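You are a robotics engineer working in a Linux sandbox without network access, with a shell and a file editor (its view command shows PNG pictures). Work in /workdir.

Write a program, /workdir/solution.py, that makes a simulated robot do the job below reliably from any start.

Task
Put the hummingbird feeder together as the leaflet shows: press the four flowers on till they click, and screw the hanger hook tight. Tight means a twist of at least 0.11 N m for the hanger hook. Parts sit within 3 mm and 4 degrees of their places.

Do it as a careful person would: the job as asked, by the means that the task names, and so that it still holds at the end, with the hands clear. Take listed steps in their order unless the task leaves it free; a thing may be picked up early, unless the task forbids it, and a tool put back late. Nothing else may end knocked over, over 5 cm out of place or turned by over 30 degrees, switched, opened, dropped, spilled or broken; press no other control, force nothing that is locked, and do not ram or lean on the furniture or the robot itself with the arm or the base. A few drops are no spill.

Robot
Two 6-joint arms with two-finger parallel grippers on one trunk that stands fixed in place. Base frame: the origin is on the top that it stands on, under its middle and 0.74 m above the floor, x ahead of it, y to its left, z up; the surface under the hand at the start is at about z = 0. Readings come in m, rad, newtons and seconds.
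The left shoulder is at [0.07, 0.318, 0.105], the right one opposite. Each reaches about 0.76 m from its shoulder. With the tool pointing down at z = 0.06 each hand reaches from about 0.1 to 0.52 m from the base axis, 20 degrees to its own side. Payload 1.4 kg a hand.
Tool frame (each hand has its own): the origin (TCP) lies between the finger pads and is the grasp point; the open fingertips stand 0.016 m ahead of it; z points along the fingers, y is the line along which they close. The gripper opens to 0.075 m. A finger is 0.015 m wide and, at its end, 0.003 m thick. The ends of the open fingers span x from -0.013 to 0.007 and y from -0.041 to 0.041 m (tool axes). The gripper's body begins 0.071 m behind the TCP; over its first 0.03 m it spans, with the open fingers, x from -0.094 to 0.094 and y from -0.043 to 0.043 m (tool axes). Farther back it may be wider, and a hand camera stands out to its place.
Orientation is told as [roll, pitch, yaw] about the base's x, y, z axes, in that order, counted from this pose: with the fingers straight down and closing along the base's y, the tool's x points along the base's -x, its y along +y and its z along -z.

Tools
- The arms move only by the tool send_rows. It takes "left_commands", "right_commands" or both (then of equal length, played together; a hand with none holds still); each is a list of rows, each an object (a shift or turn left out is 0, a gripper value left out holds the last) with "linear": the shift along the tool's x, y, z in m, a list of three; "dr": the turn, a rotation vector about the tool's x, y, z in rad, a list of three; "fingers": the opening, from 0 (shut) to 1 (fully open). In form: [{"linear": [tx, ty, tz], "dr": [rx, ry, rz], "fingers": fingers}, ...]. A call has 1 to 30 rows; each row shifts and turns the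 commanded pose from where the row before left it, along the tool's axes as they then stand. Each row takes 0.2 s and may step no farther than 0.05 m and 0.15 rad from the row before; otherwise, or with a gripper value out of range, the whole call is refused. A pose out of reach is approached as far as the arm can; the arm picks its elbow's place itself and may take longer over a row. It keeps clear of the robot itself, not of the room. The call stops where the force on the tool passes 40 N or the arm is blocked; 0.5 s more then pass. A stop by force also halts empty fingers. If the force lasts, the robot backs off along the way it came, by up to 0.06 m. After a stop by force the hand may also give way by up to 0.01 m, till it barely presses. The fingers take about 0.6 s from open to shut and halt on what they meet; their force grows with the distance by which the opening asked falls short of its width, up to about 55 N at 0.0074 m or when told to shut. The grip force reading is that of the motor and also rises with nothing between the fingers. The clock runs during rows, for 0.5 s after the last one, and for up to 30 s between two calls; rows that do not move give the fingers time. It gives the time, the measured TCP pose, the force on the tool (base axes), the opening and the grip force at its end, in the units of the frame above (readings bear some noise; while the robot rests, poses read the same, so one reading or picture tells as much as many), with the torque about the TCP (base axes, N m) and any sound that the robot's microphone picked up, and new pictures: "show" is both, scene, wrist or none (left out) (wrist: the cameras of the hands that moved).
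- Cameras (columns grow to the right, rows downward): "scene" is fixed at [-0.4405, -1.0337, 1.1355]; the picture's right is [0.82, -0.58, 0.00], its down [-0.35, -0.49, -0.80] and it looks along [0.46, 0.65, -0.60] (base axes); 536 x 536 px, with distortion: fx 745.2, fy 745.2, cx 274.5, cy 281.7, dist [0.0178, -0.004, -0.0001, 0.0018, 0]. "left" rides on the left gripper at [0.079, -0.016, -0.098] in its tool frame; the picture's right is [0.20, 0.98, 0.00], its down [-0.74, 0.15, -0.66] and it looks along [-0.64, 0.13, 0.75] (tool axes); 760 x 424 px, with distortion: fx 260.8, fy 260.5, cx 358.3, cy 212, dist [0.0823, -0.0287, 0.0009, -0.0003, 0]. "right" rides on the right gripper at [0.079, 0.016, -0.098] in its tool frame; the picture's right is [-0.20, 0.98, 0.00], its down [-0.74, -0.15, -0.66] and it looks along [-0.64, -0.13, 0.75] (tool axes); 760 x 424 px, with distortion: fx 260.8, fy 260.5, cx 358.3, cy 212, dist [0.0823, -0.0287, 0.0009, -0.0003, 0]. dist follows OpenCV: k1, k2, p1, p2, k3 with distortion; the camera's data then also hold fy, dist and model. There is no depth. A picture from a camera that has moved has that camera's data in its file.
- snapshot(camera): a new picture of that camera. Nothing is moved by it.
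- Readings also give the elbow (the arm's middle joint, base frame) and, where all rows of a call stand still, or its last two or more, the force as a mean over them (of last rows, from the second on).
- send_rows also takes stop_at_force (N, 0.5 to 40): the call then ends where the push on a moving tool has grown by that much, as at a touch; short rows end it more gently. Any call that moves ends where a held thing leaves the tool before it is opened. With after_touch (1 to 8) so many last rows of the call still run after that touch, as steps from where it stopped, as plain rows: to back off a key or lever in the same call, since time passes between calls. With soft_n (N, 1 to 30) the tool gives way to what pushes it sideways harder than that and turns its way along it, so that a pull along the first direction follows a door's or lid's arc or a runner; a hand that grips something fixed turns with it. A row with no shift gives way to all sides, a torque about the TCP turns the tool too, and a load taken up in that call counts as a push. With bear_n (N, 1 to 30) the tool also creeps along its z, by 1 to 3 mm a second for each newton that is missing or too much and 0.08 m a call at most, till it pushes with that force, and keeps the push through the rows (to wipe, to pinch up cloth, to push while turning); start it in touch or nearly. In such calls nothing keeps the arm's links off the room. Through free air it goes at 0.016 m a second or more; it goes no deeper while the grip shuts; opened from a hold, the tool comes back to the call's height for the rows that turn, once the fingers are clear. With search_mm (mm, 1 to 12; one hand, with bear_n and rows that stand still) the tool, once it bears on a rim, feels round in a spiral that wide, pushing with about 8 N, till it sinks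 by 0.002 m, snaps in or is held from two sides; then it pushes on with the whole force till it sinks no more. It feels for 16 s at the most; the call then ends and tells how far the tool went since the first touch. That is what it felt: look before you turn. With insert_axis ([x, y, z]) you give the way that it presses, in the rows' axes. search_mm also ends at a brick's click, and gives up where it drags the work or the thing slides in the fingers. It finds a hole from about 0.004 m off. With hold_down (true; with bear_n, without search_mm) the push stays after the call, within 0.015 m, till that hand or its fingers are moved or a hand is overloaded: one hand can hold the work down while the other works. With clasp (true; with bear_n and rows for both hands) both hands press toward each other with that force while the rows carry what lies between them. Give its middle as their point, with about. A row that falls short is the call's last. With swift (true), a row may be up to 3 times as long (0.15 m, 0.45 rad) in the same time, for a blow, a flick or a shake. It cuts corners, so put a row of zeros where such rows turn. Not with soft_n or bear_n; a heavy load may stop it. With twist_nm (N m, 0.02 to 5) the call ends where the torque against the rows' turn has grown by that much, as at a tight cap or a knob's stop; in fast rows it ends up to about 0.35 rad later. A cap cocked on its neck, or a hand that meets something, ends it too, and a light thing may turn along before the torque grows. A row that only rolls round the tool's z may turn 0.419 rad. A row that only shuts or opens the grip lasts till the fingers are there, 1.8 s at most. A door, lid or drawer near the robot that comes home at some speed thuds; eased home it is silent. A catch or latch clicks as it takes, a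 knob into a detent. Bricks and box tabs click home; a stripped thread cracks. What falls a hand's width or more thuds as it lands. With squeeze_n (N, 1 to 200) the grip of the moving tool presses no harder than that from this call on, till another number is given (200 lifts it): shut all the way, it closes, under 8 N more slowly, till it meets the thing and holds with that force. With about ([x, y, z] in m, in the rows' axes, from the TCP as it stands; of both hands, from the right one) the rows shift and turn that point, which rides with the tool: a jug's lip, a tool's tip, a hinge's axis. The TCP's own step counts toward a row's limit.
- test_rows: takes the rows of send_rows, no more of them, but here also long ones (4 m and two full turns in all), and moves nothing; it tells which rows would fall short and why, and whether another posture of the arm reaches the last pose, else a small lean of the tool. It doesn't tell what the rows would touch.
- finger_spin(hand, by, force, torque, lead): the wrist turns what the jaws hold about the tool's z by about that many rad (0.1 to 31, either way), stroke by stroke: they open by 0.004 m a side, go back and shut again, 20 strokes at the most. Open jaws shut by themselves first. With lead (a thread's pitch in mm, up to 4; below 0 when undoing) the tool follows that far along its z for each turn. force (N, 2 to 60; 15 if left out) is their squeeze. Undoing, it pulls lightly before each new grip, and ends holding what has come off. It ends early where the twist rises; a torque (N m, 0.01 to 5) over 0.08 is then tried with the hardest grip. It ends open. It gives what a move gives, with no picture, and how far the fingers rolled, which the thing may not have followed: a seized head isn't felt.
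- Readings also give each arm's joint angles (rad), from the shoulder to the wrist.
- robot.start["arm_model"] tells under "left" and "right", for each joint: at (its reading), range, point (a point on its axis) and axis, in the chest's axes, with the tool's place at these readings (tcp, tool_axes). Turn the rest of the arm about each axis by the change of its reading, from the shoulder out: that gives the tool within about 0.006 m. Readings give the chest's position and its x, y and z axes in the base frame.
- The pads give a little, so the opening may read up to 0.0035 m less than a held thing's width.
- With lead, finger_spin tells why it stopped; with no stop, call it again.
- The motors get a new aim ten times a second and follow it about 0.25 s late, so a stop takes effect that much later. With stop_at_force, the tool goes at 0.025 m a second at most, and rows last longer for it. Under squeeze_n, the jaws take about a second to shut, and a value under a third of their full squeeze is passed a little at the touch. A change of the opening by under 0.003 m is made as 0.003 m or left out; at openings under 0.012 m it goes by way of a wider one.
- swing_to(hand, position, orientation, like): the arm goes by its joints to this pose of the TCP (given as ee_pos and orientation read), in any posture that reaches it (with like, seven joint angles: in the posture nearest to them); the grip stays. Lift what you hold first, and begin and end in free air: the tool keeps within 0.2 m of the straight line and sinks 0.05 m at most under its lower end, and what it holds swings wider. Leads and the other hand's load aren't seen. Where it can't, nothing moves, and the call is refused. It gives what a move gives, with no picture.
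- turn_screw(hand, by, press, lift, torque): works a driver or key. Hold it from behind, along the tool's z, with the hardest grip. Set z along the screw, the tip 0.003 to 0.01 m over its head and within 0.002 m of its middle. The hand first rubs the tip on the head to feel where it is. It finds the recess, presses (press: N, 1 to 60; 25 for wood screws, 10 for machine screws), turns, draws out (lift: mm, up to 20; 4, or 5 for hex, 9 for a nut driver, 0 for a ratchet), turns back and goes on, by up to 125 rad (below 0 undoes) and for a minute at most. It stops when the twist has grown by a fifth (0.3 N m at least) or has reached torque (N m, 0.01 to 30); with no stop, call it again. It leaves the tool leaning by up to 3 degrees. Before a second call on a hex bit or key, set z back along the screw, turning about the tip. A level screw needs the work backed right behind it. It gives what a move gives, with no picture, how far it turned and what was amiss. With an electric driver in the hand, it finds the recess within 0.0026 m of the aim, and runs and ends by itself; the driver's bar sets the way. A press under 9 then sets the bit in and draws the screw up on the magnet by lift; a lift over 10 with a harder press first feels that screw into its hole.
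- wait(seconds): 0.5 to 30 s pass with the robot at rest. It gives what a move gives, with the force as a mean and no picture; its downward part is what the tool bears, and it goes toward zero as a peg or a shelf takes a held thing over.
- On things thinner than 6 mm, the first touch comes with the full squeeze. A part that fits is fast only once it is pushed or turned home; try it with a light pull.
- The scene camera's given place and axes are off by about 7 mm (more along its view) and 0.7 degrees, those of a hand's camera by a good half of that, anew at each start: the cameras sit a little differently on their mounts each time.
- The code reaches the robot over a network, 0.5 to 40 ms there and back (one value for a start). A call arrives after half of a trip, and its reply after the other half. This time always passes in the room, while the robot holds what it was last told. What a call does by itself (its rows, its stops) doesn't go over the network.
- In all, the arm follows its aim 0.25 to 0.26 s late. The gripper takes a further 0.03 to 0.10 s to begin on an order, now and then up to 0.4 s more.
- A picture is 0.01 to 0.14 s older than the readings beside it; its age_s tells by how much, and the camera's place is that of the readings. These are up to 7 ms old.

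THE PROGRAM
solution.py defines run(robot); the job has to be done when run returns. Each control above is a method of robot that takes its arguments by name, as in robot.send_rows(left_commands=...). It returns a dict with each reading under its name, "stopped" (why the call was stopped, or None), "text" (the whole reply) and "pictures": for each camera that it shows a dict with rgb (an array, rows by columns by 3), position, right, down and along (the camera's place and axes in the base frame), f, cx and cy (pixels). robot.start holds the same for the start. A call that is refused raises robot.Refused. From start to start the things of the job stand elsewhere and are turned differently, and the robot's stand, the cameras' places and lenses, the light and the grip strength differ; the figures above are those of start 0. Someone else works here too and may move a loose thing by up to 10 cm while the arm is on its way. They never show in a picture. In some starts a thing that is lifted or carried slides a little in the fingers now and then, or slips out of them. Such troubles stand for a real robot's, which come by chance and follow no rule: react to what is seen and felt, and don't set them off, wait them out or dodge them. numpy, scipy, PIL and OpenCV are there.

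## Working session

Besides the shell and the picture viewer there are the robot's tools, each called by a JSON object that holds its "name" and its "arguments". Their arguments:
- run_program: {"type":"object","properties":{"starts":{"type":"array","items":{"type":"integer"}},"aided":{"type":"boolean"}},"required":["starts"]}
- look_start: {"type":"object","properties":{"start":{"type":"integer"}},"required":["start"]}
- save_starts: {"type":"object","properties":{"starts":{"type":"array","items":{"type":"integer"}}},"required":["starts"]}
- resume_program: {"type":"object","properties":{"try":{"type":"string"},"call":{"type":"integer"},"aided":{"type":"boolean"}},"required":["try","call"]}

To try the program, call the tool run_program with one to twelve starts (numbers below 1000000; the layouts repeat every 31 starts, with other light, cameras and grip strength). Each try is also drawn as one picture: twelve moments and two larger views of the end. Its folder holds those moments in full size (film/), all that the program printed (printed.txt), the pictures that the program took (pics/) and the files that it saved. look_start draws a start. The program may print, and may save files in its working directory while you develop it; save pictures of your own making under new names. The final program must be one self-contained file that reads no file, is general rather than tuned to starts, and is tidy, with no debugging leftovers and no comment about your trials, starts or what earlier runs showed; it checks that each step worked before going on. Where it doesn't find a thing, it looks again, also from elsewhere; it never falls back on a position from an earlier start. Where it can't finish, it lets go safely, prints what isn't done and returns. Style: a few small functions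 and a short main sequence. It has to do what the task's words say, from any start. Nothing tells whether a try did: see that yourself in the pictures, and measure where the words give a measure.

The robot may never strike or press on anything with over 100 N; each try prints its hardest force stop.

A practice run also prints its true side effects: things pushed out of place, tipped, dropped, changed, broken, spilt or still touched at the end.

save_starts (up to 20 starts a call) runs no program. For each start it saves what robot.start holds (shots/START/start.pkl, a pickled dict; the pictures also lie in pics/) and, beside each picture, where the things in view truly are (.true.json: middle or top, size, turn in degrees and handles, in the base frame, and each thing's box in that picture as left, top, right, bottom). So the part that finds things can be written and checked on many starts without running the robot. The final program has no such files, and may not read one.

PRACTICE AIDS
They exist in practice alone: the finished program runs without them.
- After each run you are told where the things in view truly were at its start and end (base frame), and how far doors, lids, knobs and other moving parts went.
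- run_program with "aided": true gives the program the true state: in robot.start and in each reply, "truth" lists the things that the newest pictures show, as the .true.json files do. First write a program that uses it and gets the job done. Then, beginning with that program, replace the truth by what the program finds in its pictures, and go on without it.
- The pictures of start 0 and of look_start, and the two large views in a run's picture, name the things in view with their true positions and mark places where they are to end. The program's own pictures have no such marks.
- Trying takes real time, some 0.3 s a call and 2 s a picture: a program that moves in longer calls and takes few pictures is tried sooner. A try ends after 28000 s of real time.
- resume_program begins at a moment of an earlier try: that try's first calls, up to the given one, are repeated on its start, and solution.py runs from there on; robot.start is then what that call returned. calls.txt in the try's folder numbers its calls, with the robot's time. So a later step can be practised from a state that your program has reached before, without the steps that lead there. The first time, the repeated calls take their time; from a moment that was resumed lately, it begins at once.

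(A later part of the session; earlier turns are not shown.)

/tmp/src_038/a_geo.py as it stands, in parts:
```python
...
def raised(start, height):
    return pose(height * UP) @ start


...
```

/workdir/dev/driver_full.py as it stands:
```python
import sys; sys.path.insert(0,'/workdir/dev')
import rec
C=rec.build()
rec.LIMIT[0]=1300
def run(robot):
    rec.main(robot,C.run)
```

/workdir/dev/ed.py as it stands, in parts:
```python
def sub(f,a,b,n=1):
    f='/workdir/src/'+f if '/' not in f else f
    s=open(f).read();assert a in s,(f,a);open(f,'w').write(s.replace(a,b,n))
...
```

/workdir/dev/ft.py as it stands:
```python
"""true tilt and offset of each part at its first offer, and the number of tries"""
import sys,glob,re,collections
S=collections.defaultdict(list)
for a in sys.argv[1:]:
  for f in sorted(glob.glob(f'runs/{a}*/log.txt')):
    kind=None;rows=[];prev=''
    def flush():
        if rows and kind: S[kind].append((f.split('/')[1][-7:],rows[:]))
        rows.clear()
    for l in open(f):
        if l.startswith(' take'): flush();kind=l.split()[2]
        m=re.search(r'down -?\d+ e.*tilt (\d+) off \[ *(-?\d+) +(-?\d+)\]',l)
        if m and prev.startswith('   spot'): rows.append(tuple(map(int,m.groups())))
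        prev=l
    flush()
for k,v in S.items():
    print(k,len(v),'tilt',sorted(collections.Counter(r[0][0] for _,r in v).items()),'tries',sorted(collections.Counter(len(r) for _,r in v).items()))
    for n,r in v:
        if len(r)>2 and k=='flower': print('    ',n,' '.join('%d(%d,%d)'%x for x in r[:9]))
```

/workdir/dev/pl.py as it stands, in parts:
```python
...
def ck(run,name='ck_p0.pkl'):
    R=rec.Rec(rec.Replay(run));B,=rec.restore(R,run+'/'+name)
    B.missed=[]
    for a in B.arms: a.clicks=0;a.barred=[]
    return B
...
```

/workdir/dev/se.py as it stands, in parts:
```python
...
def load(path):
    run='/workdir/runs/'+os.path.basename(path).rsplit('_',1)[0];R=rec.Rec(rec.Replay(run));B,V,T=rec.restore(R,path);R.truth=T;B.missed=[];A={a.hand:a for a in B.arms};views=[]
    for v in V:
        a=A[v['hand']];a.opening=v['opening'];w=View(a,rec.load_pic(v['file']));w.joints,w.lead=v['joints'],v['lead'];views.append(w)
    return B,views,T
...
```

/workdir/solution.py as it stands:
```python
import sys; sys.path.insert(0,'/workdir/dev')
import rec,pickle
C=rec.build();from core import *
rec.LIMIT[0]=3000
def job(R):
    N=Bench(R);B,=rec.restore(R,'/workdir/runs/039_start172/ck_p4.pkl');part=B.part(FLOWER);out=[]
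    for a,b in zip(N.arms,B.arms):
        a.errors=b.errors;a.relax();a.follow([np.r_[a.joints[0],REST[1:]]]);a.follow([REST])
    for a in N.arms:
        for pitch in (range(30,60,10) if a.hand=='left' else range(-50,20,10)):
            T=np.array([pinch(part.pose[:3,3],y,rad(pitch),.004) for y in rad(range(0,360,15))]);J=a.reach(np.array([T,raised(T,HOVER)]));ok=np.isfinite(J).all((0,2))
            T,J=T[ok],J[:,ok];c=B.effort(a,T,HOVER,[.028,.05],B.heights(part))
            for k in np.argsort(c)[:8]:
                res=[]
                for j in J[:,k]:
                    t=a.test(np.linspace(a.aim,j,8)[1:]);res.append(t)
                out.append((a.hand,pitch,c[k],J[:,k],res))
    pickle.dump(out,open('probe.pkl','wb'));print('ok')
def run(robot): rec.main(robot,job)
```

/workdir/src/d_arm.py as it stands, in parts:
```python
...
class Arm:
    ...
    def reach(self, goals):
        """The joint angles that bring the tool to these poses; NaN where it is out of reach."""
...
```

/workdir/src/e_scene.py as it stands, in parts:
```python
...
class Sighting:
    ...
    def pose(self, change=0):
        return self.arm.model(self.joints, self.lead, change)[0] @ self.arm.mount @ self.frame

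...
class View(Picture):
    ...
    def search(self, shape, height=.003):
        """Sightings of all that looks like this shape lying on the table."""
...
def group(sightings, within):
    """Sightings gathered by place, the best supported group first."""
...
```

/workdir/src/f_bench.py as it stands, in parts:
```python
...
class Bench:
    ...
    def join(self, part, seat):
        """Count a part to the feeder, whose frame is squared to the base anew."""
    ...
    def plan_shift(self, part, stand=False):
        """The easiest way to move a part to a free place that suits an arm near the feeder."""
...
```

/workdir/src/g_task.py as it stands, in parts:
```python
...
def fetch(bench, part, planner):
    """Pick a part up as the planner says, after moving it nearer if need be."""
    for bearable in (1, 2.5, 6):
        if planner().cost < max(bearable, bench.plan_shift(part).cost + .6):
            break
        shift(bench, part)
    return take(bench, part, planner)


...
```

{"name": "run_program", "arguments": {"starts": [172], "aided": true}}

```text
start 172: the program ran to its end; ended at 17 s after 160 calls; force stops 0; side effects: none; picture: runs/040_start172/film.png
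truly, at the start (base frame, m): nectar dish middle [0.38, -0.289, 0.048], turned 32.0 degrees; perch ring middle [0.34, -0.058, 0.006], turned -93.0 degrees; feeder cover middle [0.191, -0.664, 0.015], turned -152.0 degrees; ant moat middle [0.28, 0.172, 0.013], turned -107.0 degrees; feeder flower middle [0.242, -0.238, 0.008], turned 143.0 degrees; feeder flower middle [0.135, -0.261, 0.008], turned 60.0 degrees; feeder flower middle [0.227, -0.488, 0.008], turned -66.0 degrees; feeder flower middle [0.227, -0.388, 0.008], turned 174.0 degrees; hanger hook middle [0.211, -0.12, 0.009], turned -109.0 degrees; yellow plant label middle [0.441, 0.3, 0.03], turned -90.0 degrees; purple pot middle [0.352, 0.312, 0.037], turned -90.0 degrees; pink plant label middle [0.439, 0.34, 0.03], turned -90.0 degrees; purple plant label middle [0.439, 0.38, 0.03], turned -90.0 degrees; label stand middle [0.44, 0.36, 0.011], turned -90.0 degrees; yellow pot middle [0.352, 0.4, 0.037], turned -90.0 degrees; blue plant label middle [0.439, 0.42, 0.03], turned -90.0 degrees
truly, at the end (base frame, m): nectar dish middle [0.38, -0.289, 0.048], turned 32.0 degrees; perch ring middle [0.34, -0.058, 0.006], turned -93.0 degrees; feeder cover middle [0.191, -0.664, 0.015], turned -152.0 degrees; ant moat middle [0.28, 0.172, 0.013], turned -107.0 degrees; feeder flower middle [0.242, -0.238, 0.008], turned 143.0 degrees; feeder flower middle [0.135, -0.261, 0.008], turned 60.0 degrees; feeder flower middle [0.227, -0.488, 0.008], turned -66.0 degrees; feeder flower middle [0.227, -0.388, 0.008], turned 174.0 degrees; hanger hook middle [0.211, -0.12, 0.009], turned -109.0 degrees; blue pot middle [0.265, 0.312, 0.037], turned -90.0 degrees; pink pot middle [0.265, 0.4, 0.037], turned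 -90.0 degrees; purple pot middle [0.352, 0.312, 0.037], turned -90.0 degrees; yellow pot middle [0.352, 0.4, 0.037], turned -90.0 degrees; pink plant label middle [0.439, 0.34, 0.03], turned -90.0 degrees; purple plant label middle [0.439, 0.38, 0.03], turned -90.0 degrees; yellow plant label middle [0.441, 0.3, 0.03], turned -90.0 degrees
 | ok
```

```bash
cd /workdir; cp dev/driver_full.py solution.py; python - <<'E'
import pickle,re,numpy as np
np.set_printoptions(suppress=True,legacy='1.25')
for h,p,c,J,res in pickle.load(open('runs/040_start172/probe.pkl','rb')):
    def s(t):
        m=re.search(r'7 \(row 7: ([^)]*)\)',t);return m.group(1).replace('the arm would meet','').replace('short by','')[:48] if m else 'ok'
    if c<25: print(h[0],p,'%.1f'%c,J[0].round(2),' | '.join(map(s,res)))
E
```

```text
l 30 21.6 [ 1.37  1.    0.75  0.96  1.27 -0.63]  the other arm;  0.032 m and 0.07 rad; no clear  |  the other arm;  0.006 m and 0.017 rad; no clear
l 30 24.9 [ 1.39  0.93  0.9   0.82  1.4  -0.37]  the other arm;  0.04 m and 0.07 rad; no clear p |  the other arm;  0.014 m and 0.035 rad; no clear
l 40 4.0 [ 1.31  0.96  0.87  0.88  1.02 -0.9 ] ok | ok
l 40 7.0 [ 1.34  0.83  1.13  0.61  1.16 -0.61]  the other arm;  0.013 m and 0.035 rad; no clear | ok
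l 40 12.4 [ 1.37  0.76  1.27  0.45  1.33 -0.35]  the other arm;  0.028 m and 0.052 rad; no clear |  the other arm;  0.011 m and 0.017 rad; no clear
l 40 20.8 [ 1.41  0.73  1.33  0.37  1.52 -0.11]  the other arm;  0.032 m and 0.052 rad; no clear |  the other arm;  0.015 m and 0.035 rad; no clear
l 50 11.6 [ 1.27  0.87  1.13  0.6   0.86 -0.86] ok | ok
l 50 12.8 [ 1.3   0.74  1.39  0.29  1.04 -0.56]  the robot's body;  0.003 m and 0.0 rad; no clea | ok
l 50 13.7 [ 1.35  0.66  1.54  0.1   1.26 -0.31]  the other arm;  0.014 m and 0.035 rad; no clear |  the other arm;  0.006 m and 0.017 rad; no clear
l 50 18.8 [ 1.41  0.63  1.61  0.02  1.5  -0.1 ]  the other arm;  0.028 m and 0.052 rad; no clear |  the other arm;  0.014 m and 0.017 rad; no clear
r -50 19.7 [-0.21  0.38  2.39  1.18  1.32  0.17] ok |  the robot's body;  0.006 m and 0.035 rad; no cl
r -50 19.8 [-0.41  0.33  2.45  1.15  1.27  0.21] ok |  the robot's body;  0.019 m and 0.122 rad; no cl
r -50 22.9 [-0.01  0.41  2.34  1.21  1.37  0.12] ok | ok
r -50 24.0 [-0.62  0.29  2.52  1.11  1.24  0.24]  the robot's body;  0.012 m and 0.07 rad; no cle |  the robot's body;  0.031 m and 0.244 rad; no cl
r -50 24.9 [ 0.54  0.45  2.28  1.24  1.55 -0.03] ok |  the robot's body;  0.008 m and 0.07 rad; no cle
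r -40 7.0 [-0.18  0.17  2.46  1.14  1.34  0.22] ok |  the robot's body;  0.011 m and 0.07 rad; no cle
r -40 8.2 [-0.37  0.12  2.51  1.12  1.3   0.28] ok |  the robot's body;  0.024 m and 0.157 rad; no cl
r -40 8.4 [0.01 0.21 2.41 1.15 1.39 0.16] ok | ok
r -40 13.6 [0.19 0.24 2.38 1.17 1.44 0.1 ] ok | ok
r -40 14.4 [-0.58  0.06  2.58  1.1   1.26  0.33]  the robot's body;  0.015 m and 0.07 rad; no cle | ok
r -40 15.6 [ 0.54  0.26  2.35  1.18  1.55 -0.03]  the robot's body;  0.018 m and 0.087 rad; no cl |  the robot's body;  0.006 m and 0.035 rad; no cl
r -40 17.5 [0.36 0.26 2.36 1.18 1.49 0.03]  the robot's body;  0.004 m and 0.017 rad; no cl | ok
r -40 21.4 [ 0.72  0.26  2.36  1.18  1.6  -0.1 ]  the robot's body;  0.024 m and 0.14 rad; no cle |  the robot's body;  0.012 m and 0.087 rad; no cl
r -30 5.3 [-0.14 -0.04  2.52  1.1   1.37  0.29] ok |  the robot's body;  0.015 m and 0.07 rad; no cle
r -30 7.6 [0.04 0.01 2.48 1.11 1.41 0.21] ok | ok
r -30 10.6 [-0.32 -0.1   2.57  1.1   1.33  0.36]  the robot's body;  0.005 m and 0.017 rad; no cl |  the robot's body;  0.029 m and 0.157 rad; no cl
r -30 15.3 [0.21 0.04 2.45 1.12 1.46 0.13] ok | ok
r -30 16.5 [-0.51 -0.17  2.62  1.1   1.3   0.43]  the robot's body;  0.03 m and 0.14 rad; no clea | ok
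r -30 19.6 [ 1.4  -0.09  2.57  1.1   1.77 -0.43] ok |  the robot's body;  0.024 m and 0.332 rad; no cl
r -30 20.7 [ 1.22 -0.03  2.52  1.1   1.73 -0.35] ok |  the robot's body;  0.022 m and 0.244 rad; no cl
r -30 22.8 [ 0.54  0.07  2.43  1.13  1.55 -0.03]  the robot's body;  0.046 m and 0.227 rad; no cl |  the robot's body;  0.015 m and 0.087 rad; no cl
r -20 6.3 [-0.08 -0.25  2.58  1.09  1.41  0.37] ok |  the robot's body;  0.02 m and 0.087 rad; no cle
r -20 6.4 [ 0.08 -0.21  2.55  1.08  1.44  0.27] ok |  the robot's body;  0.004 m and 0.017 rad; no cl
r -20 13.5 [-0.24 -0.32  2.62  1.09  1.38  0.47]  the robot's body;  0.028 m and 0.105 rad; no cl |  the robot's body;  0.035 m and 0.175 rad; no cl
r -20 14.1 [ 0.23 -0.17  2.52  1.08  1.48  0.17]  the robot's body;  0.024 m and 0.087 rad; no cl | ok
r -20 16.8 [ 1.33 -0.31  2.62  1.09  1.72 -0.53] ok |  the robot's body;  0.03 m and 0.367 rad; no cle
r -20 19.9 [-0.41 -0.4   2.66  1.11  1.35  0.56] ok | ok
r -20 23.0 [ 1.16 -0.25  2.58  1.09  1.69 -0.43] ok |  the robot's body;  0.02 m and 0.209 rad; no cle
r -10 5.7 [ 0.15 -0.43  2.61  1.07  1.48  0.35] ok |  the robot's body;  0.012 m and 0.035 rad; no cl
r -10 8.6 [ 0.01 -0.47  2.63  1.08  1.46  0.48]  the robot's body;  0.025 m and 0.07 rad; no cle |  the robot's body;  0.028 m and 0.105 rad; no cl
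r -10 14.2 [ 0.28 -0.39  2.59  1.06  1.5   0.22]  the robot's body;  0.038 m and 0.105 rad; no cl | ok
r -10 17.5 [-0.12 -0.54  2.66  1.1   1.44  0.61] ok | ok
r -10 18.5 [ 1.2  -0.53  2.66  1.1   1.66 -0.67] ok | ok
r -10 20.8 [ 1.07 -0.47  2.63  1.08  1.64 -0.54] ok |  the robot's body;  0.027 m and 0.244 rad; no cl
r 0 5.6 [ 0.25 -0.65  2.66  1.07  1.55  0.47]  the robot's body;  0.026 m and 0.052 rad; no cl |  the robot's body;  0.021 m and 0.052 rad; no cl
r 0 13.9 [ 0.35 -0.63  2.66  1.06  1.55  0.3 ]  the robot's body;  0.044 m and 0.105 rad; no cl |  the robot's body;  0.003 m and 0.017 rad; no cl
r 0 15.6 [ 0.16 -0.69  2.68  1.1   1.55  0.64]  the robot's body;  0.044 m and 0.105 rad; no cl |  the robot's body;  0.035 m and 0.105 rad; no cl
r 0 19.1 [ 0.92 -0.68  2.68  1.1   1.55 -0.7 ] ok |  the robot's body;  0.035 m and 0.297 rad; no cl
r 10 11.8 [ 0.47 -0.87  2.7   1.1   1.63  0.42]  the robot's body;  0.035 m and 0.07 rad; no cle |  the robot's body;  0.013 m and 0.035 rad; no cl
r 10 16.1 [ 0.44 -0.87  2.7   1.12  1.66  0.65] ok |  the robot's body;  0.029 m and 0.052 rad; no cl
```

```bash
cd /workdir; cat > /tmp/q.py <<'E'
import sys;sys.path.insert(0,'/workdir/dev')
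from pl import *
for run,name in (('039_start172','ck_p4.pkl'),('037_start110','ck_p4.pkl'),('035_start79','ck_p4.pkl')):
  try: B=ck('/workdir/runs/'+run,name)
  except Exception as e: print(run,e);continue
  part=B.part(FLOWER);print(run,part.pose[:3,3])
  for k in range(5):
    p=B.plan_shift(part);j=p.arm.reach(p.grasp);print('  ',p.arm.hand,'%.1f %.0f'%(p.cost,np.degrees(p.pitch)),j.round(2),p.release[:3,3].round(2));p.arm.barred.append(p.arm.reach(raised(p.grasp,HOVER)))
E
python /tmp/q.py
```

```text
039_start172 [ 0.12069947 -0.26463577  0.        ]
   right 9.2 0 [ 0.25 -0.65  2.66  1.07  1.55  0.47] [ 0.14 -0.59  0.02]
   right 11.4 -20 [ 0.08 -0.21  2.55  1.08  1.44  0.27] [ 0.14 -0.59  0.02]
   right 13.9 -40 [0.01 0.21 2.41 1.15 1.39 0.16] [ 0.22 -0.03  0.02]
   left 16.0 40 [ 1.31  0.96  0.87  0.88  1.02 -0.9 ] [0.13 0.   0.02]
   right 20.4 10 [ 0.44 -0.87  2.7   1.12  1.66  0.65] [ 0.14 -0.59  0.02]
037_start110 [ 0.1206508  -0.26274111  0.        ]
   right 9.6 0 [ 0.27 -0.65  2.66  1.08  1.54  0.48] [ 0.25 -0.09  0.02]
   right 10.5 -20 [ 0.09 -0.2   2.54  1.09  1.43  0.28] [ 0.25 -0.09  0.02]
   right 13.1 -40 [0.01 0.21 2.41 1.16 1.38 0.17] [ 0.22 -0.09  0.02]
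   left 16.4 40 [ 1.3   0.96  0.87  0.88  1.01 -0.91] [ 0.25 -0.08  0.02]
   left 18.0 -40 [1.18 1.15 0.7  1.15 0.9  1.76] [ 0.25 -0.09  0.02]
035_start79 [ 0.12151579 -0.26428132  0.        ]
   right 8.2 0 [ 0.26 -0.65  2.66  1.07  1.55  0.48] [ 0.27 -0.12  0.02]
   right 10.5 -20 [ 0.08 -0.2   2.54  1.08  1.44  0.28] [ 0.28 -0.12  0.02]
   left 13.0 40 [ 1.31  0.97  0.85  0.89  1.02 -0.9 ] [ 0.28 -0.11  0.02]
   right 13.1 -40 [0.01 0.22 2.41 1.15 1.39 0.17] [ 0.27 -0.09  0.02]
   left 16.5 -40 [1.18 1.17 0.66 1.18 0.91 1.77] [ 0.28 -0.11  0.02]
```

```bash
cd /workdir; python - <<'E'
import sys;sys.path.insert(0,'dev')
from ed import sub
sub('src/g_task.py',"max(bearable, bench.plan_shift(part).cost + .6)","max(bearable, .8 * bench.plan_shift(part).cost + .8)")
E
python dev/ft.py 039 2>&1 | tail -30; for r in runs/039_*/; do echo -n "$r: "; awk '/^ take/{printf "%s%s%.0f ", substr($3,1,2),substr($4,1,1),$6} / shut /{printf "S "} /down -4/{printf "d"} /barred/{printf "B"} /pulled/{printf "P"} /stroke/{printf "s"} /slip/{printf "!"} /checkpoint p/{printf "| "}' $r/log.txt; echo; done
```

```text
ring 12 tilt [(0, 10), (1, 2)] tries [(1, 12)]
cover 12 tilt [(0, 7), (1, 5)] tries [(1, 11), (2, 1)]
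flower 46 tilt [(0, 17), (1, 27), (2, 2)] tries [(1, 39), (2, 5), (3, 1), (7, 1)]
     tart166 1(0,3) 1(-1,3) 2(-1,2)
     tart185 1(1,-3) 1(1,-4) 1(2,-4) 1(1,-3) 1(2,-4) 1(3,-3) 1(0,-1)
moat 11 tilt [(0, 7), (1, 4)] tries [(1, 10), (2, 1)]
hook 10 tilt [(0, 8), (1, 2)] tries [(1, 3), (2, 6), (3, 1)]
runs/039_start157/: | dil0 dir1 S ril1 S rir0 S d| cor1 S d| flr1 S dd| flr0 S d| flr0 S d| fll1 S flr0 S d| mol1 S mor0 S d| hol0 hol2 S hor1 S dP| sssssssssdsd
runs/039_start166/: | ril0 S d| col0 S d| fll0 S d| fll0 S ddd| fll0 S d| fll1 S d| mol1 S d| hol1 S hol2 S hol1 S dPdP| sssssssssd
runs/039_start167/: | ril0 S d| col0 S d| fll1 S dd| fll0 S d| fll0 S d| fll1 Bfll2 Bfll2 Bfll2 Bfll3 Bfll4 Bfll4 Bfll4 Bfll5 S d| mol2 S d| hol25 S hol0 hol0 S 
runs/039_start171/: | dil0 S ril0 S d| col0 col0 S d| fll0 S d| fll0 S dd| fll0 S d| fll1 S d| mol1 S d| hol0 S hol1 S ddPdP| sssssssssd
runs/039_start172/: | rir0 S d| cor0 S d| flr0 S d| flr0 S d| flr9 Bflr12 flr13 Bflr24 Bflr26 Bflr32 Bflr32 Bflr33 Bflr36 Bflr36 Bflr39 Bflr40 Bflr41 Bflr41 Bflr43 Bflr43 Bflr46 Bflr47 Bflr49 Bflr50 Bflr52 Bflr52 Bflr52 Bflr52 Bflr53 Bflr53 Bflr54 Bflr54 Bflr55 Bflr55 Bflr55 Bflr55 Bflr56 Bflr57 Bflr58 Bflr59 Bflr59 Bflr60 Bflr60 Bflr60 Bflr60 Bflr61 B| flr10 Bflr11 Bflr14 Bflr24 Bflr25 Bflr30 Bflr31 Bflr31 Bflr34 Bflr35 Bflr37 Bflr38 Bflr38 Bflr38 Bflr39 Bflr41 Bflr43 Bflr44 Bflr45 Bflr46 Bflr47 Bflr50 Bflr50 Bflr51 Bflr52 Bflr52 Bflr52 Bflr53 Bflr53 Bflr55 Bflr55 Bflr55 Bflr55 Bflr56 Bflr56 Bflr58 Bflr58 Bflr58 Bflr58 Bflr59 B| flr8 Bflr10 Bflr11 Bflr12 Bflr22 Bflr29 Bflr30 Bflr31 Bflr31 Bflr31 Bflr35 Bflr36 Bflr36 Bflr36 Bflr36 Bflr37 Bflr39 Bflr42 Bflr44 Bflr45 Bflr45 Bflr45 Bflr46 Bflr46 Bflr49 Bflr50 Bflr50 Bflr51 Bflr52 Bflr52 Bflr52 Bflr52 Bflr53 Bflr53 Bflr53 Bflr55 Bflr56 Bflr57 Bflr57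 Bflr57 B| flr10 Bflr11 Bflr11 Bflr17 Bflr23 Bflr30 Bflr31 Bflr32 Bflr33 Bflr34 Bflr36 Bflr36 Bflr37 Bflr37 Bflr38 Bflr41 Bflr42 Bflr42 Bflr44 Bflr46 Bflr48 Bflr48 Bflr49 Bflr50 Bflr50 Bflr51 Bflr51 Bflr51 Bflr52 Bflr53 Bflr53 Bflr54 Bflr54 Bflr55 Bflr55 Bflr56 Bflr56 Bflr57 Bflr57 Bflr58 B| flr10 Bflr11 Bflr11 Bflr17 Bflr23 Bflr30 Bflr31 Bflr32 Bflr33 Bflr34 Bflr36 Bflr36 Bflr37 Bflr37 Bflr38 Bflr41 Bflr43 Bflr43 Bflr44 Bflr46 Bflr47 Bflr49 Bflr49 Bflr50 Bflr50 Bflr50 Bflr51 Bflr51 Bflr52 Bflr53 Bflr53 Bflr54 Bflr54 Bflr55 Bflr55 Bflr56 Bflr56 Bflr57 Bflr57 Bflr58 B
runs/039_start173/: | rir0 S d| cor0 S d| flr0 S d| flr1 S d| flr0 S d| flr0 S flr0 S d| mor0 S d| hol0 S hor0 hor0 S hor1 S dPdP| sssssssssd
runs/039_start174/: | hol7 S ril0 S d| cor1 S d| fll0 S dd| fll0 S d| fll0 S d| fll1 S dd| mol2 S d| hol12 S hol0 S hol1 S dPdP| sssssssssd
runs/039_start177/: | dil0 dil1 S ril0 S d| cor1 S col0 S d| fll0 S d| fll0 S d| fll0 S d| fll1 S d| mol1 S d| hol2 S hol0 S hor1 S hol1 S dP| sssssssssdsd
runs/039_start178/: | ril0 S d| col1 S d| fll0 S d| fll0 S d| fll0 S d| fll1 S d| mol1 S d| hol6 S hol1 S dPdP| sssssssssd
runs/039_start180/: | ril0 S d| col1 S d| fll0 S d| fll0 S d| fll0 S d| fll0 S d| mol6 S mol0 S d| hol1 S hol2 hol2 S hol1 S dPdP| sssssssssd
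runs/039_start181/: | ril0 S d| col1 S d| fll0 S d| fll0 S d| flr0 S fll0 S d| fll1 S d| mol1 S d| hol1 S hol1 S dP| sssssssssd
runs/039_start185/: | dil0 dil0 S ril0 S d| cor1 S d| fll0 S d| flr2 S d| fll0 S d| fll1 S ddddddd| mol2 S d| hol0 S hol1 S dPdP| sssssssssd
```

```bash
cd /workdir; for r in 166 173 174 178 180 185; do grep -B3 "pulled" runs/039_start$r/log.txt | grep "pulled\|turned" | sed -E 's/ +/ /g; s/ dish \[[^]]*\]//; s/ e\[[^]]*\]//' | cut -c1-110; done; n=$(grep -n "checkpoint p5" runs/039_start185/log.txt | cut -d: -f1); sed -n "$n,$((n+52))p" runs/039_start185/log.txt | grep -v "down 1[0-9] \|down [45] " | sed -E 's/ +/ /g; s/ dish \[[^]]*\]//' | cut -c1-110
```

```text
 [536 783s] turned 0.0d f[-6 -1 -5] w3.2 | true z 96 tilt 0 off [-3 2] t0
 [539 786s] pulled 11.9 rise 0.5 share 0.86 0.4d f[-5 -1 -6] w3.2 | true z 108 tilt 0 off [-5 2] t0
 [552 804s] turned 0.0d f[-4 -1 -5] w3.2 | true z 94 tilt 0 off [-1 0] t0
 [555 807s] pulled 5.5 rise 5.6 share 0.86 1.7d f[ -6 -1 -10] w3.2 | true z 99 tilt 2 off [3 0] t2
 [484 657s] turned 0.0d f[-6 -2 -5] w3.4 | true z 96 tilt 1 off [-2 3] t0
 [488 660s] pulled 10.5 rise 1.4 share 0.85 0.5d f[-6 -3 -6] w3.4 | true z 107 tilt 0 off [-4 2] t0
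 [500 678s] turned 0.0d f[-4 -4 -5] w3.4 | true z 94 tilt 0 off [0 0] t0
 [503 681s] pulled 3.9 rise 4.1 share 0.84 2.2d f[ -6 -5 -10] w3.4 | true z 97 tilt 2 off [3 1] t2
 [502 696s] turned 0.0d f[-3 0 -4] w3.3 | true z 96 tilt 0 off [0 4] t0
 [505 699s] pulled 11.2 rise 0.3 share 0.76 0.6d f[-5 0 -7] w3.3 | true z 107 tilt 0 off [-1 5] t0
 [518 718s] turned 0.0d f[-3 1 -5] w3.3 | true z 94 tilt 0 off [0 1] t0
 [521 721s] pulled 6.9 rise 7.1 share 0.75 2.0d f[-4 2 -9] w3.3 | true z 100 tilt 2 off [ 3 -2] t2
 [476 692s] turned 0.0d f[-8 1 -5] w3.2 | true z 96 tilt 1 off [-5 -1] t0
 [479 695s] pulled 8.2 rise 1.7 share 0.80 0.8d f[-8 1 -6] w3.2 | true z 104 tilt 1 off [-6 -1] t0
 [492 715s] turned 0.0d f[-9 0 -4] w3.2 | true z 94 tilt 0 off [0 1] t0
 [496 718s] pulled 4.6 rise 4.7 share 0.78 2.3d f[ -9 2 -12] w3.2 | true z 98 tilt 2 off [ 4 -1] t2
 [494 658s] turned 0.0d f[-5 0 -4] w3.2 | true z 96 tilt 1 off [-3 5] t0
 [497 660s] pulled 10.9 rise 0.4 share 0.84 0.5d f[-6 0 -6] w3.2 | true z 106 tilt 1 off [-5 5] t0
 [509 678s] turned 0.0d f[-6 -2 -5] w3.2 | true z 94 tilt 1 off [-2 1] t1
 [512 681s] pulled 4.1 rise 4.2 share 0.84 2.1d f[ -6 0 -10] w3.2 | true z 97 tilt 1 off [2 0] t1
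 [512 694s] turned 0.0d f[-6 3 -5] w3.2 | true z 96 tilt 1 off [-4 -1] t0
 [515 696s] pulled 11.3 rise 0.4 share 0.76 0.1d f[-5 3 -7] w3.2 | true z 107 tilt 1 off [-4 -2] t0
 [527 714s] turned 0.0d f[-5 2 -4] w3.2 | true z 94 tilt 0 off [-1 1] t0
 [530 717s] pulled 3.4 rise 3.7 share 0.77 2.0d f[ -5 4 -10] w3.2 | true z 97 tilt 2 off [ 2 -2] t2
== checkpoint p5 call 319 t 447 cpu 50 real 744
 awkward 0.0
 take feeder flower left cost 0.72 pitch 20 [0.07 0.48 1.63 0.68 1.65 0.31] 0.05
 vantage [0. 0. 0.] [-0.98 -0.9 -0.88]
 spot feeder flower 1.0 1.0 [ 0. -1.1 -1.5]
 [329 457s] down 26 e[-0.2 1.1 0.6] 0.3d f[0 1 3] w50.0 
 [331 460s] down 0 e[ 0.4 1. -0.5] 0.4d f[0 1 3] w50.0 
 [332 461s] shut e[ 0.7 0.8 -0.6] 0.2d f[2 1 6] w28.4 | true z 0 tilt 0
 held 0.9 [ 0.2 0.3 0.4 -422.5 -3. -1166.6]
 vantage [0. 0. 0.04] [-0.86 -0.84 -0.84]
 held 0.96 [-0.2 0.3 0.3 5.1 0. 15.2]
 spot feeder 0.69 0.69 [-0.3 -1. -0.7]
 held 0.9 [ 0.5 -0.2 -0.6 -436.4 -3.6 -1206.2]
 spot feeder 0.69 0.69 [-0.5 1. -0.8]
 [348 483s] down -4 e[-1.1 0.3 11. ] 0.3d f[-1 0 14] w28.4 | true z 53 tilt 1 off [-1 -2] t0
 held 0.89 [ 0.3 -0.1 -0.3 -4.8 0.1 -12.9]
 spot feeder 0.72 0.72 [ 0.3 -0.2 -0.2]
 [355 491s] down -4 e[-0.6 0.3 11.4] 0.2d f[ 0 0 17] w28.4 | true z 53 tilt 1 off [ 1 -3] t0
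 held 0.85 [ 0.2 -0. -0.3 -5.7 0.2 -15.4]
 spot feeder 0.69 0.69 [-0.2 -0.1 -0.3]
 [362 498s] down -4 e[-1. 0.2 11.7] 0.4d f[ 0 1 16] w28.4 | true z 53 tilt 1 off [ 2 -4] t0
 held 0.9 [ 0.1 -0. -0.2 3.7 0.1 10.9]
 spot feeder 0.73 0.73 [ 0.6 0.6 -0.1]
 [369 506s] down -4 e[-1.8 -0.3 11.6] 0.6d f[-1 0 15] w28.4 | true z 53 tilt 1 off [ 1 -2] t0
 held 0.9 [ 0.2 -0.1 -0.1 3.9 0.3 11.3]
 spot feeder 0.71 0.71 [-0.2 -0.4 0.1]
 [376 514s] down -4 e[-0.9 -0.1 11.6] 0.7d f[-1 0 16] w28.4 | true z 53 tilt 1 off [ 1 -3] t0
 held 0.88 [ 0.1 -0. -0.2 -4.5 0.1 -11.9]
 spot feeder 0.71 0.71 [0.2 0.5 0. ]
 [383 522s] down -4 e[-1.4 -0.4 11.6] 0.3d f[-2 -1 16] w28.4 | true z 53 tilt 1 off [ 3 -4] t0
 vantage [0. 0. 0.04] [-0.86 -0.84 -0.84]
 held 0.95 [-0.6 0.2 0.8 12.5 0.4 36. ]
 spot feeder 0.71 0.71 [-0.6 -1.2 0.9]
 held 0.91 [ 0.4 -0.1 -0.4 -13. 0. -35.1]
 spot feeder 0.72 0.72 [ 0.8 1.5 -1. ]
 [398 539s] down -4 e[-1. -0.3 5.7] 0.3d f[-1 -1 9] w28.4 | true z 47 tilt 1 off [0 0] t0
 [399 540s] press 10 e[-0.9 -0.2 -0.7] 0.3d f[ 0 1 12] w28.4 | true z 47 tilt 1 off [0 0] t0
 [400 542s] press 16 e[-2.1 0.4 -2. ] 0.7d f[ 1 0 19] w28.4 | true z 46 tilt 1 off [0 0] t0 heard: snap
```

```bash
cd /workdir && ls src dev runs | head -80 && wc -l src/*.py && cat solution.py | head -60
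```

```text
dev:
__pycache__
a.png
at.py
b.png
c0.png
c17.png
calls.py
cm.py
ctl.py
d1.py
driver_full.py
driver_oracle.py
ed.py
f1.py
f2.py
f3.py
f4.py
fing.npy
fing.py
fo.py
ft.py
h1.py
hm.py
ie.py
ins.py
k1.py
kin.py
l1.py
l2.py
lay.png
lay.py
lib.py
m1.png
mk.sh
mont.py
obs5.pkl
oc.py
off.py
or1.py
or2.py
or3.py
or4.py
or5.py
or6.py
p1.py
p2.py
p3.py
p4.py
p5.py
pecks.py
pk.py
pl.py
r1.py
rec.py
rp.py
s1.py
s2.py
s3.py
s4.py
s5.py
se.py
shapes.py
sil.py
spd.py
spe.py
sv.py
t1.py
t2.py
t3.py
t4.py
t5.py
t6.py
tr.sh
u1.py
u2.py
u3.py
u4.py
u5.py
u6.py
   83 src/a_geo.py
  129 src/b_shape.py
  158 src/c_view.py
  301 src/d_arm.py
  221 src/e_scene.py
  349 src/f_bench.py
  319 src/g_task.py
  126 src/h_screw.py
 1686 total
import sys; sys.path.insert(0,'/workdir/dev')
import rec
C=rec.build()
rec.LIMIT[0]=1300
def run(robot):
    rec.main(robot,C.run)
```

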